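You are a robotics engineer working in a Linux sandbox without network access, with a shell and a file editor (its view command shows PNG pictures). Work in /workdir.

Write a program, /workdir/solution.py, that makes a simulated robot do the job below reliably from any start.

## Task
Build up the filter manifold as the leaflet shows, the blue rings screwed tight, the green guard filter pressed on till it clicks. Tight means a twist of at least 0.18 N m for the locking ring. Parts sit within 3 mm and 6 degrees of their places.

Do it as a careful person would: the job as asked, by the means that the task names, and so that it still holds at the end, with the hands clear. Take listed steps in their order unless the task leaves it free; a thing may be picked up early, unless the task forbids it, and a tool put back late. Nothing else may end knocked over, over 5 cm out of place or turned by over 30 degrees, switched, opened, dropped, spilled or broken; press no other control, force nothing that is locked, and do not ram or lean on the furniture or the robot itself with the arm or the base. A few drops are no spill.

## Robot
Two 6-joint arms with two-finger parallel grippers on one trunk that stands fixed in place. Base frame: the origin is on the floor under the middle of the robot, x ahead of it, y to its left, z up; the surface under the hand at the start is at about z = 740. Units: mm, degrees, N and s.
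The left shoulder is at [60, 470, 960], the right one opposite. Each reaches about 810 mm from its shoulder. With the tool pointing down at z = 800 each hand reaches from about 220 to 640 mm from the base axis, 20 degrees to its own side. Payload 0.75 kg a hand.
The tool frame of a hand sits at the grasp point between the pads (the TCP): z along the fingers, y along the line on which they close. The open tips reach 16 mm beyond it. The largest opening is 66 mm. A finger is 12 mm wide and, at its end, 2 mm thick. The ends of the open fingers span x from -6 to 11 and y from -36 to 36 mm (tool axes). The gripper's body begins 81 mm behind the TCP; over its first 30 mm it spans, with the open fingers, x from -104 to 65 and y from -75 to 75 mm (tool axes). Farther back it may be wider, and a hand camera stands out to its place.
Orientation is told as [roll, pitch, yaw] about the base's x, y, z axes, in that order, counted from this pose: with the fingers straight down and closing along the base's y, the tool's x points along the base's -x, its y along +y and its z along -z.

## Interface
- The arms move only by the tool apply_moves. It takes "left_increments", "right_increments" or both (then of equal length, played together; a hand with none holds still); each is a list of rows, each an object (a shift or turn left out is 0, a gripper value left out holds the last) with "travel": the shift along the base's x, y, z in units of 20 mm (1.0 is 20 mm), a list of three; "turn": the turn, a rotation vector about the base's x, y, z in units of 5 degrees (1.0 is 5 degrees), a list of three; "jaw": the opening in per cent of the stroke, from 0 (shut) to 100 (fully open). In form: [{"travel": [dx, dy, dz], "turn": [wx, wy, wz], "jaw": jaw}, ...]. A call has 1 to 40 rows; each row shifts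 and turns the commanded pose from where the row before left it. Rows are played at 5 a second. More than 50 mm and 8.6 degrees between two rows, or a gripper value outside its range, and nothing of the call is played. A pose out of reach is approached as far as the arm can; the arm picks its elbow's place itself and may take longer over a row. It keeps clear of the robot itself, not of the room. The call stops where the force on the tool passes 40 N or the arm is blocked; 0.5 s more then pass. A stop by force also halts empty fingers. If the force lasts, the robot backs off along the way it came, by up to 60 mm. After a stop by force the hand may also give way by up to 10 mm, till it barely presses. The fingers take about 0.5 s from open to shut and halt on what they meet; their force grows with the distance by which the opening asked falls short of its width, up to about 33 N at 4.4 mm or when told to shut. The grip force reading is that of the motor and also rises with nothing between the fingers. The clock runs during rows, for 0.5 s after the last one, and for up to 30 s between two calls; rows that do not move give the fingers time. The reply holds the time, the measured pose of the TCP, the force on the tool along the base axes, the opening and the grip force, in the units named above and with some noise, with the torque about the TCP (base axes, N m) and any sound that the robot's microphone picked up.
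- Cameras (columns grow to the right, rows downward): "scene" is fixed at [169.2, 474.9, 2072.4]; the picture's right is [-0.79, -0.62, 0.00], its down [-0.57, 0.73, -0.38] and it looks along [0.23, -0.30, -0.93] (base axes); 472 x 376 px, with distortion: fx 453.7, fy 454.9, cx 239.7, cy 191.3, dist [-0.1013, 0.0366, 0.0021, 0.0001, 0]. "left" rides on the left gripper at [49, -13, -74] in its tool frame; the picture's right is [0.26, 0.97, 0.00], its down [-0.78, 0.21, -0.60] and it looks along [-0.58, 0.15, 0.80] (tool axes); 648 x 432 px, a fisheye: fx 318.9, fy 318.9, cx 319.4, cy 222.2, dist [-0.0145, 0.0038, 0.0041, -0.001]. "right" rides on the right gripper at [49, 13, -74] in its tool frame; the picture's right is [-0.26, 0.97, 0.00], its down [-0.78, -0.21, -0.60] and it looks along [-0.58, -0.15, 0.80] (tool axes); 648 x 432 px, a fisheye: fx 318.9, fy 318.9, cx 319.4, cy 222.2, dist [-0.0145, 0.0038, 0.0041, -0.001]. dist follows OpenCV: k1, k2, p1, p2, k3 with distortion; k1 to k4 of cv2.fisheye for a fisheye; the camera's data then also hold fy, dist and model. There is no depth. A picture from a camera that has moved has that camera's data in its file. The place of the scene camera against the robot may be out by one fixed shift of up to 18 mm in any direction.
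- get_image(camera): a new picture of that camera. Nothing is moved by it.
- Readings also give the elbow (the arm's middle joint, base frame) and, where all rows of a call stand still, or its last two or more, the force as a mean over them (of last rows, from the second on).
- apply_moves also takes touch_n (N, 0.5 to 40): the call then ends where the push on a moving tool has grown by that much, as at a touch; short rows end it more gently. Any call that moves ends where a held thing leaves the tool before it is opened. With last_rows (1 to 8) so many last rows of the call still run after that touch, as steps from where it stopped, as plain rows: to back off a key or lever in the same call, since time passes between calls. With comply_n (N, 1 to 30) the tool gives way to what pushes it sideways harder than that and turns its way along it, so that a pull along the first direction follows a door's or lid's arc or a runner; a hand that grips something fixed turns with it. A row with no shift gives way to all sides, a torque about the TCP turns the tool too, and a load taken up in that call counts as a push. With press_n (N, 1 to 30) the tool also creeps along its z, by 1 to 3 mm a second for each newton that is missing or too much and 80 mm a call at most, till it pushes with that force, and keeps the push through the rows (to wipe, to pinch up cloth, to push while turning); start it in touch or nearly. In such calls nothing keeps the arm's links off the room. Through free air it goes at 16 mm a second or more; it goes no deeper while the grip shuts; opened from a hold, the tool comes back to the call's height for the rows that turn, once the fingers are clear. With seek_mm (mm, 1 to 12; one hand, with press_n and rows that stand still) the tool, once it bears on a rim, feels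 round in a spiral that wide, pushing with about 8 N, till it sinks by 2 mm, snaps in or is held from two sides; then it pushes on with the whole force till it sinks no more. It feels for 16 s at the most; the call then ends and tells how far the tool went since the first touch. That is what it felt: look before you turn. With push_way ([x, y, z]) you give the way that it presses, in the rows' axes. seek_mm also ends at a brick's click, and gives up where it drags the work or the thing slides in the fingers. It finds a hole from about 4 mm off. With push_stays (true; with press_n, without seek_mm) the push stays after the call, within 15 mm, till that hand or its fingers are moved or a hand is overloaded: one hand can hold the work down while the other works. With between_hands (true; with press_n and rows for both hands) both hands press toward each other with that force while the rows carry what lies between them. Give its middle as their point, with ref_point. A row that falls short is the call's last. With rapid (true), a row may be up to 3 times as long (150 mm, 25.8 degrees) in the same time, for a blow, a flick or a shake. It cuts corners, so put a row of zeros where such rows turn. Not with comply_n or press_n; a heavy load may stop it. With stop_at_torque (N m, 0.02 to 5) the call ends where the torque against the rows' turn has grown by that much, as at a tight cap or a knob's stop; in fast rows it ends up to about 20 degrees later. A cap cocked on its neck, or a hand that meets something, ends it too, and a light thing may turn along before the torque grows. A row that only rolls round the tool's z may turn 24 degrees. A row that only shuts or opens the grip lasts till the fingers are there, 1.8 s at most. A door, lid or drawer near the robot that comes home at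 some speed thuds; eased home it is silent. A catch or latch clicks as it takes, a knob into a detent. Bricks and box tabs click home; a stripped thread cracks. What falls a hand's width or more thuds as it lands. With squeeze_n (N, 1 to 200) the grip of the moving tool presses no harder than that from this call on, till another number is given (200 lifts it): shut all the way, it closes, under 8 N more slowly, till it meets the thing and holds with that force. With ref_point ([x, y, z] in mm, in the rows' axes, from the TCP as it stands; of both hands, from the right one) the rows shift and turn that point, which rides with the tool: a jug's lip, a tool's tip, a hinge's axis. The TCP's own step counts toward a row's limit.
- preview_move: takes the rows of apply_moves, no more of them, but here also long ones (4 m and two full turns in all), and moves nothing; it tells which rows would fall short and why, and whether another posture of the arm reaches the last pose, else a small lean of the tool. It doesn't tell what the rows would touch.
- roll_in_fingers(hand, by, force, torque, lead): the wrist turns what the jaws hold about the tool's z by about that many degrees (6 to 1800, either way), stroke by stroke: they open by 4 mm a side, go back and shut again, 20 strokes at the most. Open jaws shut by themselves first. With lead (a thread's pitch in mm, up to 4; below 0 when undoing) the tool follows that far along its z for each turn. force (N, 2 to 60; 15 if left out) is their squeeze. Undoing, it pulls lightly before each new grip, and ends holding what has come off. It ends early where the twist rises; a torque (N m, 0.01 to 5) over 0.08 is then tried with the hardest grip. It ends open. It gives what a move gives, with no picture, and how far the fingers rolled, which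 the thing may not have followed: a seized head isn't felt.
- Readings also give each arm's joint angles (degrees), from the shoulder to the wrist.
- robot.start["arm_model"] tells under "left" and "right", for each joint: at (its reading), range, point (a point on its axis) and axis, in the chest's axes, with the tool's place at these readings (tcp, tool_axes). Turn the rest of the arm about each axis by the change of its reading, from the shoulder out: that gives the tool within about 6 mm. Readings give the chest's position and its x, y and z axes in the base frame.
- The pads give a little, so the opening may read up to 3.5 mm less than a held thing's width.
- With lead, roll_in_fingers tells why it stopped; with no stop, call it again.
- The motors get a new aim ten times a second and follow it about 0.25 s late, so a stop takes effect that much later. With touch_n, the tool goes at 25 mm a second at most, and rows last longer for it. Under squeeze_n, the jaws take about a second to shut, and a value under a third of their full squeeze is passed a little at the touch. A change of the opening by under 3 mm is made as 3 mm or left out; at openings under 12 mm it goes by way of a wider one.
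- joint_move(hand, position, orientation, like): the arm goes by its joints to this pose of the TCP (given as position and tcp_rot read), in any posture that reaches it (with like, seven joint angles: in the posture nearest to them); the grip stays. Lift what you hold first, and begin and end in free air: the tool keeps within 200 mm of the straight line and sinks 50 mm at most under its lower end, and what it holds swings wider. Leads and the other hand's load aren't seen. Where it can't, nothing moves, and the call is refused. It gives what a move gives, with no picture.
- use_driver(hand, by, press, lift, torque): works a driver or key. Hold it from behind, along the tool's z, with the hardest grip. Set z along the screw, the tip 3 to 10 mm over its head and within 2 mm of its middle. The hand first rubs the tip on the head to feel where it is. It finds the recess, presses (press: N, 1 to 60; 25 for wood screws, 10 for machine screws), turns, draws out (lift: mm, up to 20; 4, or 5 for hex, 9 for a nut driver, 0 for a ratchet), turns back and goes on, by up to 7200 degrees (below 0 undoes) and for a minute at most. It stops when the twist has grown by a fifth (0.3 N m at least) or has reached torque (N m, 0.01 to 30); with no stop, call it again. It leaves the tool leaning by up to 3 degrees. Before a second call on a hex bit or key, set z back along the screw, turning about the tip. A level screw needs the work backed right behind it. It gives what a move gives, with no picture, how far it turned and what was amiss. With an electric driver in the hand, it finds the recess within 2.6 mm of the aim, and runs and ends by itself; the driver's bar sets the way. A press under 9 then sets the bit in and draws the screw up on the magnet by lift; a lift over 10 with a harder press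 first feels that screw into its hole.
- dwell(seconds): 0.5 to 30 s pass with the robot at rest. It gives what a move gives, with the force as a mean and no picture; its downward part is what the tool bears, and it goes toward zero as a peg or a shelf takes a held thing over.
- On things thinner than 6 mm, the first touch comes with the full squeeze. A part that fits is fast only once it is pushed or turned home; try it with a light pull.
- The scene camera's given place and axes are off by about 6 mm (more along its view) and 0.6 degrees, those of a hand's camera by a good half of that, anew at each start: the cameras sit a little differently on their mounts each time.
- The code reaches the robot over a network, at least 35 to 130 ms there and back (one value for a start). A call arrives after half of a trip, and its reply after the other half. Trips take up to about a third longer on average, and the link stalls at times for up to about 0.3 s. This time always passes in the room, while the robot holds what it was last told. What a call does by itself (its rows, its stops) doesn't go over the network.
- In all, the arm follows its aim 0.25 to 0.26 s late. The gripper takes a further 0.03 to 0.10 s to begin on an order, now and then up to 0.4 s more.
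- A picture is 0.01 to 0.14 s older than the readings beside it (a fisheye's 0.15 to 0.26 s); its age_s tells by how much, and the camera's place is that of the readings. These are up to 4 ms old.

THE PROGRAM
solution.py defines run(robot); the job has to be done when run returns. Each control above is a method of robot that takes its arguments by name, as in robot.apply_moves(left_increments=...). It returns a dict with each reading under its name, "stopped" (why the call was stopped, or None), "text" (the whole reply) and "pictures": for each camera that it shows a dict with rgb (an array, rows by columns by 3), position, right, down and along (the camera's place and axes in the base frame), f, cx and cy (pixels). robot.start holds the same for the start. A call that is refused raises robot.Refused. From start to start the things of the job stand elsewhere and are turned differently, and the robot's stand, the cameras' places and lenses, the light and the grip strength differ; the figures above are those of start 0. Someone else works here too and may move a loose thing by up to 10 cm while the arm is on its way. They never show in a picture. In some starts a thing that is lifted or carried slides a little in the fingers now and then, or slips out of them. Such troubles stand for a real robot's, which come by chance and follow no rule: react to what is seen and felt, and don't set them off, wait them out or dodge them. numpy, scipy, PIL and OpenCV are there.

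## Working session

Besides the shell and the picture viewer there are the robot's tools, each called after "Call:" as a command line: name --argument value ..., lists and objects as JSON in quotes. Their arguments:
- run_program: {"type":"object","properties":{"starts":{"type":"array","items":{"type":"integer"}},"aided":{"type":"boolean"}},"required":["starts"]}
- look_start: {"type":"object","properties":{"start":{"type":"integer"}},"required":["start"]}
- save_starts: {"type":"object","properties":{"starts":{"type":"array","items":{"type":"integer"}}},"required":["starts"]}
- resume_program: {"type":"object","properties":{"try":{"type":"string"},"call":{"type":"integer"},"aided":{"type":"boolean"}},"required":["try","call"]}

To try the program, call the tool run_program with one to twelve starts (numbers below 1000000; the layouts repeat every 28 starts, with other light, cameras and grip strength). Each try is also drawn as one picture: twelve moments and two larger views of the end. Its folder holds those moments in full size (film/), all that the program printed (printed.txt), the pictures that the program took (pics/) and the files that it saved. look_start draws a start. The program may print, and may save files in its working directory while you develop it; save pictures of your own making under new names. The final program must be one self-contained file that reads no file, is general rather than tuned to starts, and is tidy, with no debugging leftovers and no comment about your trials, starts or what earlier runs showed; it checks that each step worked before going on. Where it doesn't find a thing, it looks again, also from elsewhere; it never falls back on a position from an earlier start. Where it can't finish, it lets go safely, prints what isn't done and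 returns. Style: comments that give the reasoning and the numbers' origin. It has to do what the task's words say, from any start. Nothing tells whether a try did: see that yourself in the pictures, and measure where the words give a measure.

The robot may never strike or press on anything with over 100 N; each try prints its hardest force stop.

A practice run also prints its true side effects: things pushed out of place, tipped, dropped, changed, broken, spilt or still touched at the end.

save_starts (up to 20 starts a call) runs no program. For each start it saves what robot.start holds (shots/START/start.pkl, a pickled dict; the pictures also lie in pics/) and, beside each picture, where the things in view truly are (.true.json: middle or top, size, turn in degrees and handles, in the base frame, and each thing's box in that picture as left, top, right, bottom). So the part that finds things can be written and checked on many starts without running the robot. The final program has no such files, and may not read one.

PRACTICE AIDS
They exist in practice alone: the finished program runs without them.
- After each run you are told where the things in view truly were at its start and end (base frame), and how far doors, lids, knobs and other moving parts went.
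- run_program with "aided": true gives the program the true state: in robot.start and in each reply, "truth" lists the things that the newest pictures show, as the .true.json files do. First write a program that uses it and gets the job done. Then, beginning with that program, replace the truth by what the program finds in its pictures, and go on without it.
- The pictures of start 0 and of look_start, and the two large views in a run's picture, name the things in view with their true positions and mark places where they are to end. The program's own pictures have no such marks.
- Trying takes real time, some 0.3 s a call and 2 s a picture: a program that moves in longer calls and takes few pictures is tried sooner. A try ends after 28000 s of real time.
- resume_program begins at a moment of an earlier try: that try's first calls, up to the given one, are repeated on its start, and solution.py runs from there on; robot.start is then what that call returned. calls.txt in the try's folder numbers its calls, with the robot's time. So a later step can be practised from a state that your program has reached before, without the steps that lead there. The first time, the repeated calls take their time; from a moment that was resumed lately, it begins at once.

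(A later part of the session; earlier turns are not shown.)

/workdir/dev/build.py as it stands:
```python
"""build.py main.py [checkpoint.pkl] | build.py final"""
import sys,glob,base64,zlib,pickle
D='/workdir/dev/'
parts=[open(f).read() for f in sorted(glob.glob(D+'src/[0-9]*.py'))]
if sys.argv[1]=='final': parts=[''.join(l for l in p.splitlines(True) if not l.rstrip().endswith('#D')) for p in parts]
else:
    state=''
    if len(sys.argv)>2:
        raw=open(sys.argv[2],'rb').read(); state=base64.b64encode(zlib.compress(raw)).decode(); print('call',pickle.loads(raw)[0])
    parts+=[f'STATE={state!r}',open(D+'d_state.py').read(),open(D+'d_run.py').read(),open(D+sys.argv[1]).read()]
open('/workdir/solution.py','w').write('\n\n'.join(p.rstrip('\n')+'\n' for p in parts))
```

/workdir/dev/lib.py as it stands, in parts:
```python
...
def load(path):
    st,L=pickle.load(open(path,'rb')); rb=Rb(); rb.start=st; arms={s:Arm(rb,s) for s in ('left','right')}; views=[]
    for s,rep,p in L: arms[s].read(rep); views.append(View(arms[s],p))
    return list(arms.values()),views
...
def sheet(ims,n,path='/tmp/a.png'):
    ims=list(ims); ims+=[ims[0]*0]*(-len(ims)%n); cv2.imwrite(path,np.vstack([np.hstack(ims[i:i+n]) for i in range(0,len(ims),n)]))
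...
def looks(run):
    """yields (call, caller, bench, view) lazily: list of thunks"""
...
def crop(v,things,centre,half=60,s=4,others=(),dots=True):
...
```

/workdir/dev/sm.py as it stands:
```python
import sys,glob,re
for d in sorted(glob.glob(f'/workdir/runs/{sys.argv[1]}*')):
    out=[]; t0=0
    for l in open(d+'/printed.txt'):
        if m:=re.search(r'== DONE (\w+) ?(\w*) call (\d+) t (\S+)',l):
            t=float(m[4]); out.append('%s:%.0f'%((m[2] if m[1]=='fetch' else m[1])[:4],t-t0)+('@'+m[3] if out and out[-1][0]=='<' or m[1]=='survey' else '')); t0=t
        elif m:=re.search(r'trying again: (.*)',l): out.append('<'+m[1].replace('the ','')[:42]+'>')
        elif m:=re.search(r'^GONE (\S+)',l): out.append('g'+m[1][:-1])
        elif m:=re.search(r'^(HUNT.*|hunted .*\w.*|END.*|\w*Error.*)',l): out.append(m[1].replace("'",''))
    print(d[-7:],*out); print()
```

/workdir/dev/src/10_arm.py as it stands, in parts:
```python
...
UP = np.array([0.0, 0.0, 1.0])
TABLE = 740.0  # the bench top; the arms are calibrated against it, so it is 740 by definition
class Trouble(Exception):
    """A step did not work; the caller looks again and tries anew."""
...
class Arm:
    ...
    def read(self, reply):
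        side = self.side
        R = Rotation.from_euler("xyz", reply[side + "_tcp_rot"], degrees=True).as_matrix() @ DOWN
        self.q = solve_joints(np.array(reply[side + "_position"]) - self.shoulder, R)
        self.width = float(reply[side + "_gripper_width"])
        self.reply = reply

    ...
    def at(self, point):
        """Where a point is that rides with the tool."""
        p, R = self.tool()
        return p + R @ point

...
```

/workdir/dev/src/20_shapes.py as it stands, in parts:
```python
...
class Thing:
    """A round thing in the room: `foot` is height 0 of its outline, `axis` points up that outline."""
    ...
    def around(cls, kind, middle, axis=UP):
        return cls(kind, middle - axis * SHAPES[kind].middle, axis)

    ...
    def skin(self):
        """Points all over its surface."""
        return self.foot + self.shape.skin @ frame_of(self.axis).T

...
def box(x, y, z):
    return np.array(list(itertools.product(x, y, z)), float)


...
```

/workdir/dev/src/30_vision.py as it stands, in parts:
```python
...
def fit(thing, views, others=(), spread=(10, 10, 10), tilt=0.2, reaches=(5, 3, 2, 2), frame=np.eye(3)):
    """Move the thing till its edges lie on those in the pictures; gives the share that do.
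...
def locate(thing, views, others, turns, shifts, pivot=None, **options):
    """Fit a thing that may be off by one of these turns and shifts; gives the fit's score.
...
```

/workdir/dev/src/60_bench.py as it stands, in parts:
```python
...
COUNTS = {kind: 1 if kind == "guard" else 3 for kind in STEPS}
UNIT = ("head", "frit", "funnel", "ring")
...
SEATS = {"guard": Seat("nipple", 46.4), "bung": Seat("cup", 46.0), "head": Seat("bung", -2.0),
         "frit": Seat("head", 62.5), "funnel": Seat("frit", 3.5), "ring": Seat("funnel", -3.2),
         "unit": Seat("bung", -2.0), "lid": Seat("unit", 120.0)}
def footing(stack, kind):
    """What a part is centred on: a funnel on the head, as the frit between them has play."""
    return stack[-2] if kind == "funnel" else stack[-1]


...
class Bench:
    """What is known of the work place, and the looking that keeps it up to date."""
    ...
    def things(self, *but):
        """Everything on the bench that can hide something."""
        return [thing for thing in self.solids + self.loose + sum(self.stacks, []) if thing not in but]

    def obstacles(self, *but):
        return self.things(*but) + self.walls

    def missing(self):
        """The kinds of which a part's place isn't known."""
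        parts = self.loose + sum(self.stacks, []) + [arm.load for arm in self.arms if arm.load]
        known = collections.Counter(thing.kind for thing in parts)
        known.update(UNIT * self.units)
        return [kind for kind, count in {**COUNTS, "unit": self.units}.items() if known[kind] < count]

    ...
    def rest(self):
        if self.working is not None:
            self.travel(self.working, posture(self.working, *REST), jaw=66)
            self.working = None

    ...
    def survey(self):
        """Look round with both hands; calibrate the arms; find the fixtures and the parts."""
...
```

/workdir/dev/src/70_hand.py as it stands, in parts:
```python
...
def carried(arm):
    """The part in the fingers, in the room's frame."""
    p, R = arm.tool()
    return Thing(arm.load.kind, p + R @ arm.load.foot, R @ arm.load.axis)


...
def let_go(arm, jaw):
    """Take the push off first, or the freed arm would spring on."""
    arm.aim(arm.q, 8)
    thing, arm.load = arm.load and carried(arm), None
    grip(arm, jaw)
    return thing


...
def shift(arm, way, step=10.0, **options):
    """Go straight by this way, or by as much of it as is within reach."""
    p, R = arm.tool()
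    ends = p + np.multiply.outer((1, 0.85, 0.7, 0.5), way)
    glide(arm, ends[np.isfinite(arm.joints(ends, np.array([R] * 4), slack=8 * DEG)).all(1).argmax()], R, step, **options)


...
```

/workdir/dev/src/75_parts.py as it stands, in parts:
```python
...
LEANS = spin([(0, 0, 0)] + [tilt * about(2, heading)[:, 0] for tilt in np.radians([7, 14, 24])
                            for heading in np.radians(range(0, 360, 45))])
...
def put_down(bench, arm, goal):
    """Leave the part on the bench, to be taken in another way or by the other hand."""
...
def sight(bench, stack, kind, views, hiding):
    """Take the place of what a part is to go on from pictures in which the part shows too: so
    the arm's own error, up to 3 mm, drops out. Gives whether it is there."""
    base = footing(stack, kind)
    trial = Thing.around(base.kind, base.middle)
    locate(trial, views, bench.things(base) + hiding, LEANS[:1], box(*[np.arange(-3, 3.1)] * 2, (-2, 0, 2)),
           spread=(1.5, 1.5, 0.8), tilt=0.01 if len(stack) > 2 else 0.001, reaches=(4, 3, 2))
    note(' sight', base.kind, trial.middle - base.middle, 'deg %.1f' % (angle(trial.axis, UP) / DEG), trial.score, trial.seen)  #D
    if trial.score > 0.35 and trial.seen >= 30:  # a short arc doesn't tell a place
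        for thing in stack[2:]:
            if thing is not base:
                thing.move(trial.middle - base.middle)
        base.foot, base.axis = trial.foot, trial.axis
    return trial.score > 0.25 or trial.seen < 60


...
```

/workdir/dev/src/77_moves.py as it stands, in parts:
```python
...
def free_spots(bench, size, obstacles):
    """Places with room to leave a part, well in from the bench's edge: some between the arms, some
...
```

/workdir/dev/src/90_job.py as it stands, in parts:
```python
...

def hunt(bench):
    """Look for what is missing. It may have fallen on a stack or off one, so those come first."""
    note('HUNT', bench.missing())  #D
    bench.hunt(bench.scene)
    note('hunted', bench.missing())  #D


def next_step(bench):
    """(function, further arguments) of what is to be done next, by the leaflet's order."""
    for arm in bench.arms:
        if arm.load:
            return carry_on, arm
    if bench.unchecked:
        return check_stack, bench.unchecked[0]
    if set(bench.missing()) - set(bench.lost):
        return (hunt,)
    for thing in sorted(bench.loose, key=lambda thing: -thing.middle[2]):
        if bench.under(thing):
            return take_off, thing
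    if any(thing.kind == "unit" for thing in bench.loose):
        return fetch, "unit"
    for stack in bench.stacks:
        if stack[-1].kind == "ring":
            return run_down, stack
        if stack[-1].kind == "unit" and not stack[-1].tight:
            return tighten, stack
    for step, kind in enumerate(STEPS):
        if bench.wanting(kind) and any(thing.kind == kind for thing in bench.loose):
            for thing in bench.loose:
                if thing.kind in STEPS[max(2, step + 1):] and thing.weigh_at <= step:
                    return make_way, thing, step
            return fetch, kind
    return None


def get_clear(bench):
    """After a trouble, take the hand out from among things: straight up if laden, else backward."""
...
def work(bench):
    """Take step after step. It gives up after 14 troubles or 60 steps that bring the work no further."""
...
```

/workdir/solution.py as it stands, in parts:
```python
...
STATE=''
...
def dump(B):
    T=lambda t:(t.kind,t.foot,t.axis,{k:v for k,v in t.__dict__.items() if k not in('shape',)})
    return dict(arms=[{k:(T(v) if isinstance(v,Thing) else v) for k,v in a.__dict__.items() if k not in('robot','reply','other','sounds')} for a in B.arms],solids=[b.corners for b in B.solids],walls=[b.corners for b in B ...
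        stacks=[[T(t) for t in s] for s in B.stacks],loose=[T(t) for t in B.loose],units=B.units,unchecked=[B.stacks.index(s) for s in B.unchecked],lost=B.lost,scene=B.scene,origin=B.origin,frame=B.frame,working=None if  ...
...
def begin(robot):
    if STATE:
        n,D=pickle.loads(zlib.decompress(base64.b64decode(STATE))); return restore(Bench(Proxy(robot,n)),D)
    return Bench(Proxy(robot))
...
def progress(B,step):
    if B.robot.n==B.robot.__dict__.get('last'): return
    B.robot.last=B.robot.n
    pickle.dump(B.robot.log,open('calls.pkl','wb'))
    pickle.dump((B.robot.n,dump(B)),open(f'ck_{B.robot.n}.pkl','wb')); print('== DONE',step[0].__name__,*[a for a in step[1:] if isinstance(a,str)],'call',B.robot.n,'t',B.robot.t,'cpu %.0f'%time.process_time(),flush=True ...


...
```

```bash
cd /workdir/dev; cat > /tmp/f.py <<'EOF'
exec(open('/workdir/dev/lib.py').read())
np.set_printoptions(precision=1)
def note(*a,end='\n'): OUT.append(a)
OUT=[]; ims=[]
for k in (30,33,36,39,40,47):
    for n,c,D,g in looks(f'042_start{k}'):
        if D['scene'] is None or c!='inspect': continue
        st=min(D['stacks'],key=lambda s:np.linalg.norm(s[0][1][:2]-D['scene'][:2])); loads=[a['load'][0] for a in D['arms'] if a['load']]
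        if np.linalg.norm(st[0][1][:2]-D['scene'][:2])>10 or not loads or loads[0] in('ring','lid'): continue
        B,arm,v=g(); s=min(B.stacks,key=lambda s:np.linalg.norm(s[0].foot[:2]-B.scene[:2])); OUT.clear()
        if arm.load and SEATS[arm.load.kind].on==s[-1].kind and np.linalg.norm(carried(arm).foot[:2]-s[0].foot[:2])<12:
            sight(B,s,arm.load.kind,[v],[carried(arm)]); o=OUT[0]
            if np.linalg.norm(o[2])>2.2 or o[4]<.45 or o[5]<40:
                print(k,n,arm.load.kind,o[2],'%.2f'%o[4],o[5]); b=footing(s,arm.load.kind)
                im=crop(v,[b,carried(arm)],b.at(b.shape.top),85,1.8,B.things()); cv2.putText(im,'%d:%d %.2f'%(k,n,o[4]),(3,14),0,.5,(0,0,255),1); ims.append(im)
sheet(ims[:15],5)
EOF
python3 /tmp/f.py
```

```text
30 450 funnel [-0.4 -0.3  0.9] 0.69 36
30 473 funnel [0. 0. 0.] 0.00 0
33 239 head [ 1.3 -1.3 -1.3] 0.79 84
33 330 frit [ 2.6  0.5 -1.3] 0.64 153
33 410 funnel [ 0.2 -0.1 -0. ] 0.39 12
33 1373 unit [-0.3  1.9 -1.8] 0.65 67
36 218 head [-0.2 -0.3 -0.7] 0.38 67
36 327 head [ 0.9 -2.7 -0.6] 0.71 77
36 754 unit [-0.6  0.8  1.3] 0.40 67
39 429 funnel [ 0.1 -2.  -2.5] 0.68 96
39 485 funnel [ 3.7 -0.9 -0.7] 0.70 44
40 435 funnel [ 4.1  2.1 -4.1] 0.45 30
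40 480 funnel [ 3.1 -4.4  2. ] 0.16 11
40 736 unit [-2.3  2.1 -0.2] 0.57 59
40 1254 unit [-0.1  0.3  0.2] 0.65 39
47 151 bung [ 0.2  0.4 -0.1] 0.40 75
47 489 funnel [ 0.6 -1.3 -0.1] 0.37 36
47 750 unit [-0.4  1.6 -1.8] 0.53 50
```

View /tmp/a.png

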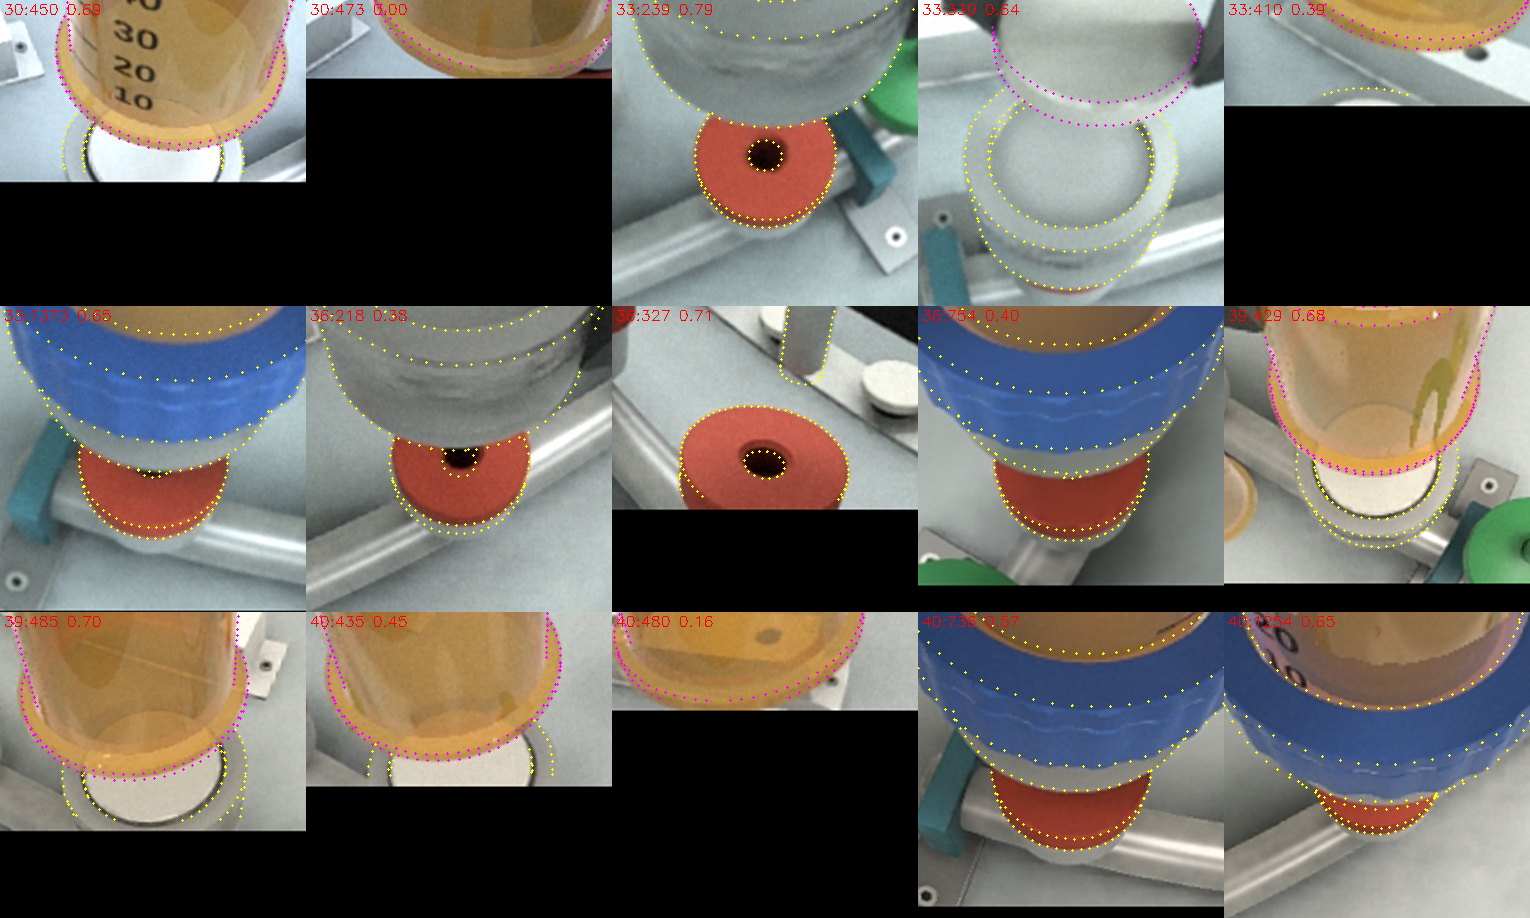

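```bash
cd /workdir/dev; cat > /tmp/sub.py <<'EOF'
def sub(p,a,b,n=1):
    p='/workdir/dev/src/'+p; s=open(p).read(); assert s.count(a)>=1,(p,a); open(p,'w').write(s.replace(a,b) if n==0 else s.replace(a,b,n))
def between(p,a,b,new):
    p='/workdir/dev/src/'+p; s=open(p).read(); i=s.index(a); j=s.index(b,i) if b else len(s); open(p,'w').write(s[:i]+new+s[j:])
EOF
python3 - <<'EOF'
exec(open('/tmp/sub.py').read())
sub('75_parts.py','''    trial = Thing.around(base.kind, base.middle)
    locate(trial, views, bench.things(base) + hiding, LEANS[:1], box(*[np.arange(-3, 3.1)] * 2, (-2, 0, 2)),
           spread=(1.5, 1.5, 0.8), tilt=0.01 if len(stack) > 2 else 0.001, reaches=(4, 3, 2))
''','''    trial, others = Thing.around(base.kind, base.middle), bench.things(base) + hiding
    options = dict(spread=(1.5, 1.5, 0.7), tilt=0.01 if len(stack) > 2 else 0.001, reaches=(5, 3, 2))
    fit(trial, views, others, **options)
    if trial.seen >= 80:  # enough shows to tell whether the fit has caught a rim's inner edge for its outer
        locate(trial, views, others, LEANS[:1], box(*[np.arange(-3, 3.1)] * 2, (-1.5, 0, 1.5)), **options)
''')
between('90_job.py','def hunt(bench):','def next_step','''def hunt(bench):
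    """Look for what is missing, first round the place where a part was last handled."""
    note('HUNT', bench.missing())  #D
    bench.hunt(bench.scene)
    note('hunted', bench.missing())  #D


''')
open('src/90_job.py','a').write('''

def look_round(bench):
    """The survey, made anew if it fails."""
    for _ in range(2):
        try:
            return bench.survey()
        except Trouble as trouble:
            print("trying again:", trouble)
            bench.stacks, bench.loose, bench.solids = [], [], []
    return bench.survey()


def stand_clear(bench):
    """Leave what a hand still holds on a free spot of the bench, and take the hands away."""
    for arm in bench.arms:
        for spot in free_spots(bench, arm.load.size, bench.obstacles()) if arm.load else ():
            with contextlib.suppress(Trouble):
                if arm.load:
                    get_clear(bench)
                    thing = carried(arm)
                    put_down(bench, arm, Thing(thing.kind, spot + UP * (thing.foot[2] - thing.skin[:, 2].min()),
                                               thing.axis))
        if arm.load:  # no spot could be reached: it is lowered till something bears it
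            with contextlib.suppress(Trouble):
                shift(arm, UP * (TABLE - carried(arm).skin[:, 2].min()), 5, touch_n=12)
            let_go(arm, 66)
    for _ in range(3):
        with contextlib.suppress(Trouble):
            get_clear(bench)
            bench.rest()


def undone(bench):
    """What is left of the leaflet, in words."""
    fitted = collections.Counter(kind for stack in bench.stacks for thing in stack[1:]
                                 for kind in (UNIT if thing.kind == "unit" else [thing.kind]))
    slack = COUNTS["ring"] - sum(thing.tight for stack in bench.stacks for thing in stack)
    return (["%d %s(s) not fitted" % (count - fitted[kind], kind) for kind, count in COUNTS.items()
             if fitted[kind] < count] + ["%d ring(s) not tight" % slack] * (slack > 0))


def run(robot):
    bench = Bench(robot)
    for part in (look_round, work, stand_clear):
        try:
            if bench.stacks or part is look_round:
                part(bench)
        except Exception as error:  # whatever it is, the hands still have to let go and stand clear
            print("%s broke off: %r" % (part.__name__, error))
    print("not done: " + ", ".join(undone(bench)) if undone(bench) else "the manifold is built up")
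''')
EOF
grep -n "Refused" src/*.py; sed -n '/def call/,/return self.reply/p' src/10_arm.py | head -4
```

```text
    def call(self, rows, **options):
        self.read(self.robot.apply_moves(**{self.side + "_increments": rows}, **options))
        command = self.other.q + self.other.lag  # it stays, even if the other arm has been pushed
        self.other.read(self.reply)
```

```bash
cd /workdir/dev; python3 - <<'EOF'
exec(open('/tmp/sub.py').read())
sub('10_arm.py','''        self.read(self.robot.apply_moves(**{self.side + "_increments": rows}, **options))
''','''        try:
            self.read(self.robot.apply_moves(**{self.side + "_increments": rows}, **options))
        except self.robot.Refused as refusal:
            raise Trouble("a move was refused: %s" % refusal)
''')
sub('90_job.py','''            bench.stacks, bench.loose, bench.solids = [], [], []
''','''            bench.stacks, bench.loose, bench.solids = [], [], []
            for arm in bench.arms:
                arm.error[:] = 0
''')
EOF
cat > t_job.py <<'EOF'
def run(robot):
    B=begin(robot); B.robot.B=B
    if not STATE:
        look_round(B); progress(B,(Bench.survey,''))
        for t in B.loose:
            if t.axis[2]<.99 or t.score<.6: note(' odd',t.kind,t.middle,t.axis*10,t.score)
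    try: work(B); stand_clear(B)
    finally: pickle.dump(B.robot.log,open('calls.pkl','wb'))
    print(' '*2100); print('END',undone(B),B.robot.t)
EOF
python3 build.py t_job.py; python3 -m pyflakes ../solution.py 2>/dev/null | head; python3 -c "
import ast;ast.parse(open('/workdir/solution.py').read())"; grep -n "def place_camera" -A12 src/40_calib.py | head -30
```

```text
3:def place_camera(arm, views):
4-    """Find where the camera truly sits, from the open fingers' outline in its pictures."""
5-    grey = np.median([view.smooth.max(2) for view in views], 0)  # the room fades, the fingers stay
6-    rows, columns = grey.shape
7-    dark = grey < (np.percentile(grey[rows // 2:], 25) + np.median(grey[:rows // 4, 150:-150])) / 2
8-    solid = np.zeros(grey.shape, np.uint8)
9-    cv2.drawContours(solid, cv2.findContours(np.vstack([dark, np.ones((1, columns))]).astype(np.uint8),
10-                                             cv2.RETR_TREE, cv2.CHAIN_APPROX_NONE)[0], -1, 1, 1)
11-    solid |= dark
12-    light = cv2.connectedComponents(1 - solid)[1]
13-    outside = (light == light[rows // 6, columns // 2]).astype(np.uint8)
14-    gap = (cv2.distanceTransform(outside, cv2.DIST_L2, 5) - 0.5) * outside - (
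15-        cv2.distanceTransform(1 - outside, cv2.DIST_L2, 5) - 0.5) * (1 - outside)
```

Call:
run_program --starts '[57,59,62,69,72,78]'

```text
start 57: the program ran to its end; ended at 1821 s after 1091 calls; force stops 0; side effects: none; picture: runs/043_start57/film.png
truly, at the start (base frame, mm): rubber bung middle [373.0, 357.0, 754.0], turned 91.0 degrees; filter head middle [623.0, 44.0, 773.0], turned 30.0 degrees; frit disc middle [314.0, 165.0, 757.0], turned -90.0 degrees; filter funnel middle [477.0, 17.0, 771.0], turned -98.0 degrees; funnel lid middle [572.0, -251.0, 752.0], turned -176.0 degrees; rubber bung middle [294.0, 411.0, 754.0], turned 72.0 degrees; filter head middle [434.0, 475.0, 773.0], turned 30.0 degrees; frit disc middle [314.0, 95.0, 757.0], turned -90.0 degrees; filter funnel middle [472.0, -133.0, 771.0], turned 135.0 degrees; funnel lid middle [359.0, -406.0, 752.0], turned 75.0 degrees; rubber bung middle [390.0, 103.0, 754.0], turned -24.0 degrees; filter head middle [454.0, 358.0, 773.0], turned -67.0 degrees; frit disc middle [314.0, 25.0, 757.0], turned -90.0 degrees; filter funnel middle [316.0, -159.0, 771.0], turned -42.0 degrees; funnel lid middle [424.0, -266.0, 752.0], turned -4.0 degrees; locking ring middle [501.0, 388.0, 748.0], turned 42.0 degrees
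truly, at the end (base frame, mm): rubber bung middle [439.0, 196.0, 800.0], turned 32.0 degrees; filter head middle [439.0, -6.0, 817.0], turned -5.0 degrees; filter funnel middle [439.0, 96.0, 881.0], turned -76.0 degrees; funnel lid middle [439.0, -7.0, 916.0], turned -156.0 degrees; rubber bung middle [439.0, -6.0, 800.0], turned -83.0 degrees; filter head middle [439.0, 96.0, 817.0], turned -8.0 degrees; filter funnel middle [440.0, 196.0, 881.0], turned 113.0 degrees; funnel lid middle [439.0, 196.0, 916.0], turned 165.0 degrees; rubber bung middle [438.0, 95.0, 800.0], turned -71.0 degrees; filter head middle [439.0, 196.0, 817.0], turned 114.0 degrees; filter funnel middle [439.0, -6.0, 881.0], turned -122.0 degrees; funnel lid middle [439.0, 96.0, 916.0], turned -74.0 degrees; locking ring middle [439.0, 196.0, 850.0], turned -25.0 degrees; locking ring middle [439.0, 96.0, 850.0], turned 35.0 degrees; locking ring middle [439.0, -6.0, 850.0], turned 40.0 degrees; guard filter middle [439.0, -65.0, 811.0], turned 124.0 degrees
 deg 3.3 0.65 25 2
 sight bung [-0.4  0.3 -0.5] deg 0.0 0.63 24
PLACED unit [ 0.3 -0.1 -0. ] deg 0.5 0.66 132 2
 sight unit [ 0.5 -0.6 -0.7] deg 0.6 0.66 234
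PLACED lid [ 0.9 -0.7  0.2] deg 0.9 0.75 266 2
== DONE check_stack call 1085 t 1802.0 cpu 172
 sight nipple [0. 0. 0.] deg 0.0 0.00 0
PLACED guard [0.  0.6 0.4] deg 0.4 0.73 227 2
== DONE check_stack call 1090 t 1815.7 cpu 172
                                                                                                                                                                                                                                                                                                                                                                                                                                                                                                                                                                                                                                                                                                                                                                                                                                                                                                                                                                                                                                                                                                                                                                                                                                                                                                                                                                                                                                                                                                                                                                                                                                                                                                                                                                                                                                                                                                                                                                                                                                                                                                                                                                                    
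END [] 1821.4

start 59: the program crashed; ended at 1439 s after 912 calls; force stops 0; side effects: none; picture: runs/043_start59/film.png
truly, at the start (base frame, mm): rubber bung middle [482.0, 115.0, 754.0], turned -41.0 degrees; filter head middle [516.0, 269.0, 759.0], turned -47.0 degrees; frit disc middle [314.0, 115.0, 757.0], turned -90.0 degrees; filter funnel middle [376.0, -296.0, 771.0], turned 91.0 degrees; funnel lid middle [473.0, -22.0, 752.0], turned -106.0 degrees; rubber bung middle [542.0, 437.0, 754.0], turned 103.0 degrees; filter head middle [571.0, -26.0, 773.0], turned 160.0 degrees; frit disc middle [315.0, 55.0, 757.0], turned -92.0 degrees; filter funnel middle [600.0, -145.0, 771.0], turned 115.0 degrees; funnel lid middle [436.0, -184.0, 752.0], turned 55.0 degrees; rubber bung middle [327.0, 277.0, 754.0], turned 126.0 degrees; filter head middle [398.0, 93.0, 773.0], turned 19.0 degrees; frit disc middle [314.0, -25.0, 757.0], turned -90.0 degrees; filter funnel middle [555.0, -239.0, 771.0], turned -166.0 degrees; funnel lid middle [331.0, -391.0, 752.0], turned 119.0 degrees; locking ring middle [435.0, 551.0, 748.0], turned 171.0 degrees
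truly, at the end (base frame, mm): rubber bung middle [439.0, -55.0, 800.0], turned -160.0 degrees; filter head middle [439.0, -55.0, 817.0], turned 106.0 degrees; filter funnel middle [440.0, -55.0, 881.0], turned 105.0 degrees; funnel lid middle [318.0, -135.0, 752.0], turned -66.0 degrees; rubber bung middle [438.0, 46.0, 800.0], turned 0.0 degrees; filter head middle [438.0, 46.0, 817.0], turned 155.0 degrees; frit disc middle [439.0, 47.0, 850.0], turned -97.0 degrees; filter funnel middle [439.0, 47.0, 881.0], turned 118.0 degrees; funnel lid middle [436.0, -184.0, 752.0], turned 55.0 degrees; rubber bung middle [439.0, 145.0, 800.0], turned 95.0 degrees; filter head middle [439.0, 145.0, 817.0], turned -70.0 degrees; filter funnel middle [440.0, 145.0, 881.0], turned 78.0 degrees; funnel lid middle [331.0, -391.0, 752.0], turned 119.0 degrees; locking ring middle [439.0, 145.0, 850.0], turned 89.0 degrees; locking ring middle [438.0, 46.0, 850.0], turned -61.0 degrees; guard filter middle [439.0, -115.0, 811.0], turned 112.0 degrees
6 7.9|-4)(2.6 -4.3 8.1|-3)(1.6 -3.3 8.5|-1)(2.2 -3.5 8.1|1)(2.3 -3.5 7.6|2)(2.6 -3.7 7.2|3)(3.7 -4.0 6.8|4)(3.1 -3.9 7.0|3)(2.8 -3.6 7.0|3)(2.4 -3.4 7.2|5)(0.7 -2.5 7.7|4)(0.8 -1.8 8.0|4)(0.9 -1.2 8.4|4) stroke [1.1 0.8 9.9] 49.70trying again: the fingers missed the ring
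STROKES left slant 0 120.00 7.58
hover [ 0.2 -0.5 -0.8] deg 0.7 0.70
(-2.2 1.1 8.5|-9)(-0.1 0.8 3.6|-5)(-0.4 0.7 1.5|-5)(-0.1 -0.3 1.3|-4)(-0.1 -0.3 1.8|-4)(-0.1 -0.3 1.9|-2)(0.2 -0.3 1.9|-3)(0.2 -0.3 1.9|-4)(0.2 -0.3 1.9|-4)(0.1 -0.2 1.9|-5)(0.1 -0.2 1.8|-4)(0.0 -0.2 1.8|-6)(0.0 -0.2 1.8|-5)(0.0 -0.2 1.8|-4)(0.0 -0.2 1.8|-4)(0.0 -0.2 1.9|-4)(0.3 -0.1 1.9|-3)(0.3 -0.1 1.8|-4) stroke [ 0.2 -0.6  1.9] 57.80 [-2.2 -0.5  1.9] [-6.7  0.   8. ]
(-2.8 1.2 -10.5|-8)(-0.9 -0.8 -1.8|-5) stroke [ 0.2 -1.7  2.5] 58.10 [-2.1 -0.5 -0.9] [ 6.4 -1.2 13.1]
(-3.5 2.0 -15.8|-7)(-1.0 0.1 -5.2|-6)(0.0 -0.1 -1.0|-4) stroke [ 0.3 -0.4  1.3] 57.80 [-2.8 -0.7 -0.9] [-7.6 -0.3 11.4]
(-1.3 1.1 -9.4|-8)(-0.3 0.9 -2.0|-6) stroke [ 0.  -1.2 -0. ] 57.20 [-2.  -0.1 -0.3] [-15.8  -0.5   5.1]
(-1.0 1.9 -12.3|-7)(1.1 1.2 -1.1|-5)(1.1 0.8 1.6|-5)(-0.4 0.2 -1.9|-10) stroke [-0.5 -0.5 -1.2] 58.10 [-2.1 -0.4 -1.6] [ 1.4 -0.4  7.3]
(-2.6 2.5 -13.4|-7)(-1.1 0.1 -6.1|-5)(-0.9 0.3 -2.5|-5) stroke [ 0.1 -1.5 -1.1] 58.10 [-4.  -1.7 -1.3] [-15.8  -0.8   3.4]
trying again: out of the left arm's reach
STROKES left slant 1 105.00 7.35
Traceback (most recent call last):
  File "solution.py", line 2437, in run
    try: work(B); stand_clear(B)
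         ~~~~^^^
  File "solution.py", line 2302, in work
    step[0](bench, *step[1:])
    ~~~~~~~^^^^^^^^^^^^^^^^^^
  File "solution.py", line 2110, in run_down
    reach_for(bench, arm, ring, R)
    ~~~~~~~~~^^^^^^^^^^^^^^^^^^^^^
  File "solution.py", line 1660, in reach_for
    found = spot(thing, view, bench.things(thing), 9)
  File "solution.py", line 1635, in spot
    return locate(thing, [view], others, turns, level_grid(reach, reach / 9),
  File "solution.py", line 779, in locate
    scores, rivals = slide(guesses, views, shifts, max(1, round(0.45 * spacing))), [thing.copy()]
                                                          ~~~~~^^^^^^^^^^^^^^^^
ValueError: cannot convert float NaN to integer

start 62: the program ran to its end; ended at 1975 s after 1284 calls; force stops 0; side effects: none; picture: runs/043_start62/film.png
truly, at the start (base frame, mm): rubber bung middle [422.0, 548.0, 754.0], turned 148.0 degrees; filter head middle [666.0, 463.0, 773.0], turned -84.0 degrees; frit disc middle [414.0, 165.0, 757.0], turned -90.0 degrees; filter funnel middle [659.0, -102.0, 771.0], turned -68.0 degrees; funnel lid middle [420.0, -83.0, 752.0], turned -84.0 degrees; rubber bung middle [481.0, 165.0, 754.0], turned 148.0 degrees; filter head middle [613.0, 421.0, 773.0], turned -65.0 degrees; frit disc middle [414.0, 95.0, 757.0], turned -90.0 degrees; filter funnel middle [628.0, -282.0, 771.0], turned -93.0 degrees; funnel lid middle [405.0, -334.0, 752.0], turned 134.0 degrees; rubber bung middle [475.0, 369.0, 754.0], turned -25.0 degrees; filter head middle [578.0, 245.0, 777.0], turned -91.0 degrees; frit disc middle [414.0, 25.0, 757.0], turned -90.0 degrees; filter funnel middle [707.0, -201.0, 771.0], turned 167.0 degrees; funnel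 lid middle [557.0, -143.0, 752.0], turned 35.0 degrees; locking ring middle [520.0, 469.0, 748.0], turned 94.0 degrees
truly, at the end (base frame, mm): rubber bung middle [539.0, -5.0, 800.0], turned 1.0 degrees; filter head middle [539.0, -5.0, 817.0], turned 64.0 degrees; filter funnel middle [539.0, 97.0, 881.0], turned 55.0 degrees; funnel lid middle [539.0, 196.0, 916.0], turned -54.0 degrees; rubber bung middle [539.0, 96.0, 800.0], turned 120.0 degrees; filter head middle [539.0, 195.0, 817.0], turned -115.0 degrees; filter funnel middle [538.0, -6.0, 881.0], turned -127.0 degrees; funnel lid middle [539.0, 97.0, 916.0], turned 174.0 degrees; rubber bung middle [538.0, 195.0, 800.0], turned -21.0 degrees; filter head middle [538.0, 96.0, 817.0], turned -16.0 degrees; filter funnel middle [540.0, 195.0, 881.0], turned -66.0 degrees; funnel lid middle [538.0, -6.0, 916.0], turned 59.0 degrees; locking ring middle [539.0, 195.0, 850.0], turned 32.0 degrees; locking ring middle [539.0, -5.0, 850.0], turned 39.0 degrees; locking ring middle [538.0, 96.0, 850.0], turned -173.0 degrees; guard filter middle [539.0, -65.0, 811.0], turned -119.0 degrees
.75 38 2
 sight bung [ 0.1 -0.7  0.9] deg 0.0 0.51 21
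PLACED unit [-1.   0.9  0.9] deg 0.3 0.72 230 2
 sight unit [-0.1 -0.  -0.3] deg 0.4 0.72 239
PLACED lid [ 0.  -0.1 -0.6] deg 1.3 0.74 270 2
== DONE check_stack call 1278 t 1956.5 cpu 134
 sight nipple [-0.2 -0.8  0.4] deg 0.0 0.53 35
PLACED guard [-0.1 -0.1 -0.7] deg 0.3 0.73 276 2
== DONE check_stack call 1283 t 1969.4 cpu 135
                                                                                                                                                                                                                                                                                                                                                                                                                                                                                                                                                                                                                                                                                                                                                                                                                                                                                                                                                                                                                                                                                                                                                                                                                                                                                                                                                                                                                                                                                                                                                                                                                                                                                                                                                                                                                                                                                                                                                                                                                                                                                                                                                     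                               
END [] 1974.9

start 69: the program ran to its end; ended at 1604 s after 1029 calls; force stops 0; side effects: none; picture: runs/043_start69/film.png
truly, at the start (base frame, mm): rubber bung middle [312.0, 305.0, 754.0], turned 56.0 degrees; filter head middle [640.0, 456.0, 773.0], turned -52.0 degrees; frit disc middle [314.0, 115.0, 757.0], turned -90.0 degrees; filter funnel middle [693.0, -217.0, 771.0], turned -102.0 degrees; funnel lid middle [597.0, -137.0, 752.0], turned -96.0 degrees; rubber bung middle [301.0, 227.0, 754.0], turned -165.0 degrees; filter head middle [571.0, -26.0, 773.0], turned 165.0 degrees; frit disc middle [314.0, 45.0, 757.0], turned -90.0 degrees; filter funnel middle [598.0, -307.0, 771.0], turned 59.0 degrees; funnel lid middle [427.0, -393.0, 752.0], turned -84.0 degrees; rubber bung middle [639.0, 306.0, 754.0], turned -151.0 degrees; filter head middle [670.0, 224.0, 781.0], turned -64.0 degrees; frit disc middle [314.0, -25.0, 757.0], turned -90.0 degrees; filter funnel middle [303.0, -323.0, 771.0], turned 97.0 degrees; funnel lid middle [419.0, -297.0, 752.0], turned -60.0 degrees; locking ring middle [419.0, 279.0, 748.0], turned 175.0 degrees
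truly, at the end (base frame, mm): rubber bung middle [438.0, -56.0, 800.0], turned 89.0 degrees; filter head middle [438.0, 46.0, 817.0], turned -164.0 degrees; filter funnel middle [439.0, 146.0, 881.0], turned -9.0 degrees; funnel lid middle [438.0, 45.0, 916.0], turned -67.0 degrees; rubber bung middle [439.0, 46.0, 800.0], turned -176.0 degrees; filter head middle [438.0, -55.0, 817.0], turned 118.0 degrees; filter funnel middle [438.0, -55.0, 881.0], turned 25.0 degrees; funnel lid middle [439.0, 146.0, 916.0], turned 1.0 degrees; rubber bung middle [438.0, 146.0, 800.0], turned 178.0 degrees; filter head middle [438.0, 146.0, 817.0], turned 171.0 degrees; filter funnel middle [438.0, 45.0, 881.0], turned 76.0 degrees; funnel lid middle [438.0, -56.0, 916.0], turned -40.0 degrees; locking ring middle [438.0, 146.0, 850.0], turned 122.0 degrees; locking ring middle [438.0, 46.0, 850.0], turned 98.0 degrees; locking ring middle [438.0, -55.0, 850.0], turned -58.0 degrees; guard filter middle [439.0, -115.0, 811.0], turned -53.0 degrees
.6 0.49 8 2
 sight bung [-0.1  0.3 -0.7] deg 0.0 0.63 25
PLACED unit [-0.2 -0.1 -0.6] deg 0.3 0.72 205 2
 sight unit [-0.3  0.1 -1. ] deg 0.4 0.72 228
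PLACED lid [ 0.8 -0.7 -0.3] deg 0.9 0.79 276 2
== DONE check_stack call 1023 t 1585.6 cpu 143
 sight nipple [0.4 0.2 0.4] deg 0.0 0.48 12
PLACED guard [-0.1 -0.4  0.2] deg 0.1 0.71 261 2
== DONE check_stack call 1028 t 1598.7 cpu 144
                                                                                                                                                                                                                                                                                                                                                                                                                                                                                                                                                                                                                                                                                                                                                                                                                                                                                                                                                                                                                                                                                                                                                                                                                                                                                                                                                                                                                                                                                                                                                                                                                                                                                                                                                                                                                                                                                                                                                                                                                                                                                                                                                                                    
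END [] 1603.9

start 72: the program ran to its end; ended at 2456 s after 1443 calls; force stops 0; side effects: none; picture: runs/043_start72/film.png
truly, at the start (base frame, mm): rubber bung middle [441.0, 461.0, 754.0], turned 173.0 degrees; filter head middle [569.0, 247.0, 779.0], turned -90.0 degrees; frit disc middle [314.0, 115.0, 757.0], turned -90.0 degrees; filter funnel middle [630.0, -206.0, 771.0], turned -141.0 degrees; funnel lid middle [403.0, 2.0, 752.0], turned 41.0 degrees; rubber bung middle [351.0, 253.0, 754.0], turned 4.0 degrees; filter head middle [632.0, 89.0, 765.0], turned 94.0 degrees; frit disc middle [314.0, 45.0, 757.0], turned -90.0 degrees; filter funnel middle [566.0, -118.0, 771.0], turned 127.0 degrees; funnel lid middle [380.0, -242.0, 752.0], turned -114.0 degrees; rubber bung middle [335.0, 511.0, 754.0], turned -176.0 degrees; filter head middle [391.0, 131.0, 765.0], turned 1.0 degrees; frit disc middle [314.0, -25.0, 757.0], turned -90.0 degrees; filter funnel middle [494.0, 94.0, 771.0], turned 41.0 degrees; funnel lid middle [465.0, -187.0, 752.0], turned -12.0 degrees; locking ring middle [582.0, 357.0, 748.0], turned -65.0 degrees
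truly, at the end (base frame, mm): filter funnel middle [440.0, 45.0, 881.0], turned 79.0 degrees; funnel lid middle [326.0, -124.0, 752.0], turned -30.0 degrees; rubber bung middle [439.0, 46.0, 800.0], turned 0.0 degrees; filter head middle [439.0, 46.0, 817.0], turned -55.0 degrees; frit disc middle [440.0, 146.0, 850.0], turned -110.0 degrees; filter funnel middle [439.0, -56.0, 881.0], turned 64.0 degrees; funnel lid middle [439.0, -56.0, 916.0], turned -107.0 degrees; rubber bung middle [439.0, -56.0, 800.0], turned 9.0 degrees; filter head middle [439.0, -55.0, 817.0], turned -2.0 degrees; filter funnel middle [440.0, 145.0, 881.0], turned -47.0 degrees; funnel lid middle [439.0, 45.0, 916.0], turned -22.0 degrees; locking ring middle [439.0, 46.0, 850.0], turned 75.0 degrees; locking ring middle [439.0, -55.0, 850.0], turned -123.0 degrees; locking ring middle [439.0, 146.0, 850.0], turned 119.0 degrees; guard filter middle [439.0, -115.0, 811.0], turned -61.0 degrees; spore vial middle [311.0, -710.0, 774.0], turned -90.0 degrees
752.5] [0. 0. 1.]
trying again: no clear way for the left arm
PLAN lid left [ 6.6  0.5 17.3] slant 38 cost 12.2 level 1 [350.  260.  752.5] [0. 0. 1.]
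trying again: no clear way for the left arm
inspect [-0.3  0.3  0.5] deg 0.9 0.69 w 12.20
(0.8 1.3 22.6|0)(-0.1 0.6 16.5|0)(-0.8 0.1 11.3|0)(0.9 0.5 7.9|0)(-0.6 0.6 3.2|1)(0.8 0.5 3.3|1)left [ 1.6 -3.2 -0.6] 0.77
                                                                                                                                                                                                                                                                                                                                                                                                                                                                                                                                                                                                                                                                                                                                                                                                                                                                                                                                                                                                                                                                                                                                                                                                                                                                                                                                                                                                                                                                                                                                                                                                                                                                                                                                                                                                                                                                                                                                                                                                                                                                                                                                                                                    
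END ['1 lid(s) not fitted'] 2456.3

start 78: the program crashed; ended at 1990 s after 1159 calls; force stops 0; side effects: none; picture: runs/043_start78/film.png
truly, at the start (base frame, mm): rubber bung middle [326.0, 377.0, 754.0], turned -41.0 degrees; filter head middle [599.0, 331.0, 773.0], turned -176.0 degrees; frit disc middle [263.0, 155.0, 757.0], turned -90.0 degrees; filter funnel middle [421.0, -115.0, 771.0], turned 159.0 degrees; funnel lid middle [530.0, 42.0, 752.0], turned -131.0 degrees; rubber bung middle [291.0, 271.0, 754.0], turned 33.0 degrees; filter head middle [496.0, 147.0, 779.0], turned 63.0 degrees; frit disc middle [264.0, 95.0, 757.0], turned -90.0 degrees; filter funnel middle [396.0, -305.0, 771.0], turned 158.0 degrees; funnel lid middle [332.0, -152.0, 752.0], turned -180.0 degrees; rubber bung middle [297.0, -60.0, 754.0], turned -102.0 degrees; filter head middle [414.0, 56.0, 773.0], turned -95.0 degrees; frit disc middle [264.0, 25.0, 757.0], turned -90.0 degrees; filter funnel middle [573.0, -143.0, 771.0], turned -40.0 degrees; funnel lid middle [268.0, -224.0, 752.0], turned 178.0 degrees; locking ring middle [424.0, 454.0, 748.0], turned -143.0 degrees
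truly, at the end (base frame, mm): rubber bung middle [389.0, 195.0, 800.0], turned -76.0 degrees; filter head middle [389.0, 96.0, 817.0], turned 159.0 degrees; frit disc middle [290.0, 2.0, 772.0], turned -165.0 degrees; filter funnel middle [390.0, 195.0, 881.0], turned -109.0 degrees; funnel lid middle [553.0, 40.0, 752.0], turned -143.0 degrees; rubber bung middle [389.0, 96.0, 800.0], turned -31.0 degrees; filter head middle [320.0, 41.0, 763.0], turned -73.0 degrees; filter funnel middle [280.0, -7.0, 777.0], turned -4.0 degrees; funnel lid middle [354.0, 8.0, 753.0], turned 152.0 degrees; rubber bung middle [413.0, -236.0, 754.0], turned 76.0 degrees; filter head middle [389.0, 195.0, 817.0], turned 116.0 degrees; filter funnel middle [390.0, 96.0, 881.0], turned -26.0 degrees; funnel lid middle [268.0, -224.0, 752.0], turned 178.0 degrees; locking ring middle [389.0, 96.0, 850.0], turned -173.0 degrees; locking ring middle [389.0, 195.0, 850.0], turned -54.0 degrees; locking ring middle [299.0, 16.0, 770.0], turned -33.0 degrees
[ 3.1 -0.4 14.4] slant 22 cost 0.7 level 0 [387.1  -6.  740.2]
inspect [-1.2 -0.1 -0.4] deg 0.5 0.68 w 57.40
 sight bung [-0.   0.3 -0. ] deg 0.0 0.27 59
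(7.9 2.9 30.9|8)(2.0 2.7 31.1|1)(11.0 1.8 30.6|13)(-12.4 -2.8 5.0|-6)(-0.1 -3.2 7.9|-2)(-0.2 -0.6 4.9|-2)(-0.0 -0.0 1.7|-4)(-0.8 0.1 0.5|-2)(0.3 0.3 0.6|-3) >(0.3 0.3 8.1|-3)(-2.4 -0.4 1.0|-3)(-1.7 -0.4 -2.5|-2) >(-3.2 -0.4 24.0|-2)(-1.6 0.0 14.7|-1)(0.7 0.9 6.3|-2)(2.0 1.2 2.7|1)(2.3 1.6 1.9|2) >end [2.8 1.6 0.1] {'None'}
 sight bung [-0.3  0.4 -0.2] deg 0.0 0.47 38
PLACED unit [-0.7 -0.1  0.4] deg 0.5 0.16 322 1
 sight bung [-0.   0.1 -0.2] deg 0.0 0.42 65
PLACED unit [-2.9  1.9  6.2] deg 23.6 0.22 569 2
 sight bung [-0.4  0.  -0.3] deg 0.0 0.36 177
PLACED unit [-3.3  2.   6.3] deg 23.5 0.19 899 3
trying again: the unit does not sit right
 sight cup [ 0.3 -0.8  0.8] deg 0.0 0.60 48
PLACED bung [-0.7 -0.8 -3.4] deg 10.8 0.31 147 2
 sight cup [ 0.  -0.1  0.5] deg 0.0 0.60 50
PLACED bung [-0.9  0.2 -4.2] deg 9.5 0.31 232 2
 sight cup [ 0.3  0.7 -1.8] deg 0.0 0.65 75
PLACED bung [-1.2 -0.2 -1.8] deg 7.6 0.31 348 3
 sight cup [ 0.   0.2 -0.1] deg 0.1 0.63 98
PLACED bung [0.4 0.7 1.2] deg 3.1 0.20 476 4
== DONE check_stack call 1112 t 1902.6 cpu 290
 sight cup [ 0.4  0.7 -0.6] deg 0.1 0.62 85
PLACED bung [-0.2 -0.1 -0.1] deg 3.2 0.70 95 2
 sight bung [0.1 0.4 0. ] deg 0.0 0.63 100
PLACED unit [ 0.3 -0.3  0.3] deg 0.3 0.67 630 2
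== DONE check_stack call 1116 t 1908.7 cpu 291
HUNT [bung unit]
hunted []
== DONE hunt call 1159 t 1990.0 cpu 303
Traceback (most recent call last):
  File "solution.py", line 2437, in run
    try: work(B); stand_clear(B)
         ~~~~^^^
  File "solution.py", line 2302, in work
    step[0](bench, *step[1:])
    ~~~~~~~^^^^^^^^^^^^^^^^^^
  File "solution.py", line 1993, in fetch
    move(bench, *plan_move(bench, [start for start in starts if start.thing is thing], stacks, bench.obstacles(thing)))
                 ~~~~~~~~~^^^^^^^^^^^^^^^^^^^^^^^^^^^^^^^^^^^^^^^^^^^^^^^^^^^^^^^^^^^^^^^^^^^^^^^^^^^^^^^^^^^^^^^^^^^^
  File "solution.py", line 1962, in plan_move
    onwards = [min((costs[arm] + onward).min() for arm, _, onward in ends) for _, costs in halts]
               ~~~^^^^^^^^^^^^^^^^^^^^^^^^^^^^^^^^^^^^^^^^^^^^^^^^^^^^^^^^
ValueError: min() iterable argument is empty
```

```bash
cd /workdir/dev; python3 sm.py 043 | cut -c1-1500
```

```text
start57 surv:104@51 <funnel is not where it was> HUNT [funnel] hunt:56 guar:42 bung:44 bung:46 bung:54 head:35 head:37 <head did not stay where it was put> HUNT [head] hunt:208 head:39 frit:37 frit:30 frit:38 funn:36 funn:34 funn:34 funn:42 ring:41 g3.9 run_:104 tigh:74 ring:38 g4.3 run_:112 <unit did not go home> <unit did not go home> carr:96@831 ring:40 g4.9 run_:134 tigh:82 lid:35 lid:36 lid:32 lid:43 chec:6 chec:7 chec:8 chec:14 END [] 1821.4

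start59 surv:98@51 make:63 guar:38 bung:55 bung:49 bung:35 bung:52 head:37 head:40 head:48 frit:36 frit:36 <frit is not where it was> chec:18@401 HUNT [frit] hunt:12 frit:30 funn:34 funn:47 funn:40 ring:40 g4.2 run_:94 tigh:80 ring:35 <out of left arm's reach> <fingers missed ring> <fingers missed ring> <out of left arm's reach> ValueError: cannot convert float NaN to integer

start62 surv:103@51 guar:69 bung:46 bung:51 bung:57 head:34 head:34 head:38 head:41 frit:32 frit:32 frit:41 funn:50 funn:47 funn:44 funn:31 funn:53 funn:47 funn:41 ring:34 g3.8 run_:105 tigh:80 ring:48 g4.3 run_:254 tigh:74 ring:59 g4.7 run_:148 <unit did not go home> carr:97@1168 lid:41 lid:40 lid:29 lid:35 chec:7 chec:7 chec:7 chec:13 END [] 1974.9

start69 surv:101@51 guar:66 bung:54 bung:42 bung:46 head:33 head:43 head:46 head:38 frit:32 frit:37 frit:34 funn:35 funn:43 funn:33 funn:41 ring:32 g4.0 run_:100 tigh:70 ring:34 g4.8 run_:104 tigh:120 ring:43 g4.1 run_:120 tigh:78 lid:34 lid:36 lid:29 lid:37 chec:7 chec:8 chec:8 chec:13 END [] 1603.9

start72 surv:102@51 HUNT [head] hunt:230 make:59 guar:48 bung:49 bung:47 bung:63 head:43 <head is not where it was> HUNT [head] hunt:122 head:44 head:37 head:45 head:38 frit:31 frit:34 frit:46 funn:39 funn:37 funn:40 ring:46 g3.7 run_:102 tigh:77 ring:42 <out of left arm's reach> <fingers missed ring> <fingers missed ring> <fingers missed ring> <out of left arm's reach> g4.3 run_:501 tigh:68 <ring did not go home> <ring did not go home> carr:87@1235 g3.8 run_:118 tigh:79 <out of right arm's reach> <out of right arm's reach> <out of right arm's reach> carr:48@1365 lid:30 lid:36 <no clear way for left arm> <no clear way for left arm> <no clear way for left arm> <no clear way for left arm> <no clear way for left arm> <no clear way for left arm> <no clear way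 for left arm> <no clear way for left arm> <no clear way for left arm> <no clear way for left arm> <no clear way for left arm> <no clear way for left arm> <no clear way for left arm> <no clear way for left arm> END [1 lid(s) not fitted] 2456.3

start78 surv:101@51 <head is not where it was> HUNT [head] hunt:48 make:58 guar:36 bung:46 bung:47 bung:47 head:34 head:32 <head did not stay where it was put> HUNT [head] hunt:135 head:51 frit:32 frit:31 frit:31 funn:43 funn:32 funn:35 funn:40 ring:35 g5.4 run_:105 tigh:76 ring:38 g3.3 run_:104 tigh:78 ring:37 g3.7 run_:120 tigh:74 <lid did not go home> <lid does not sit right> chec:63@956 chec:8 HUNT [lid unit] hunt:104 <unit did not stay where it was put> HUNT [unit] hunt:80 <unit did not go home> <unit does not sit right> chec:100@1112 chec:6 HUNT [bung unit] hunt:81 ValueError: min() iterable argument is empty
```

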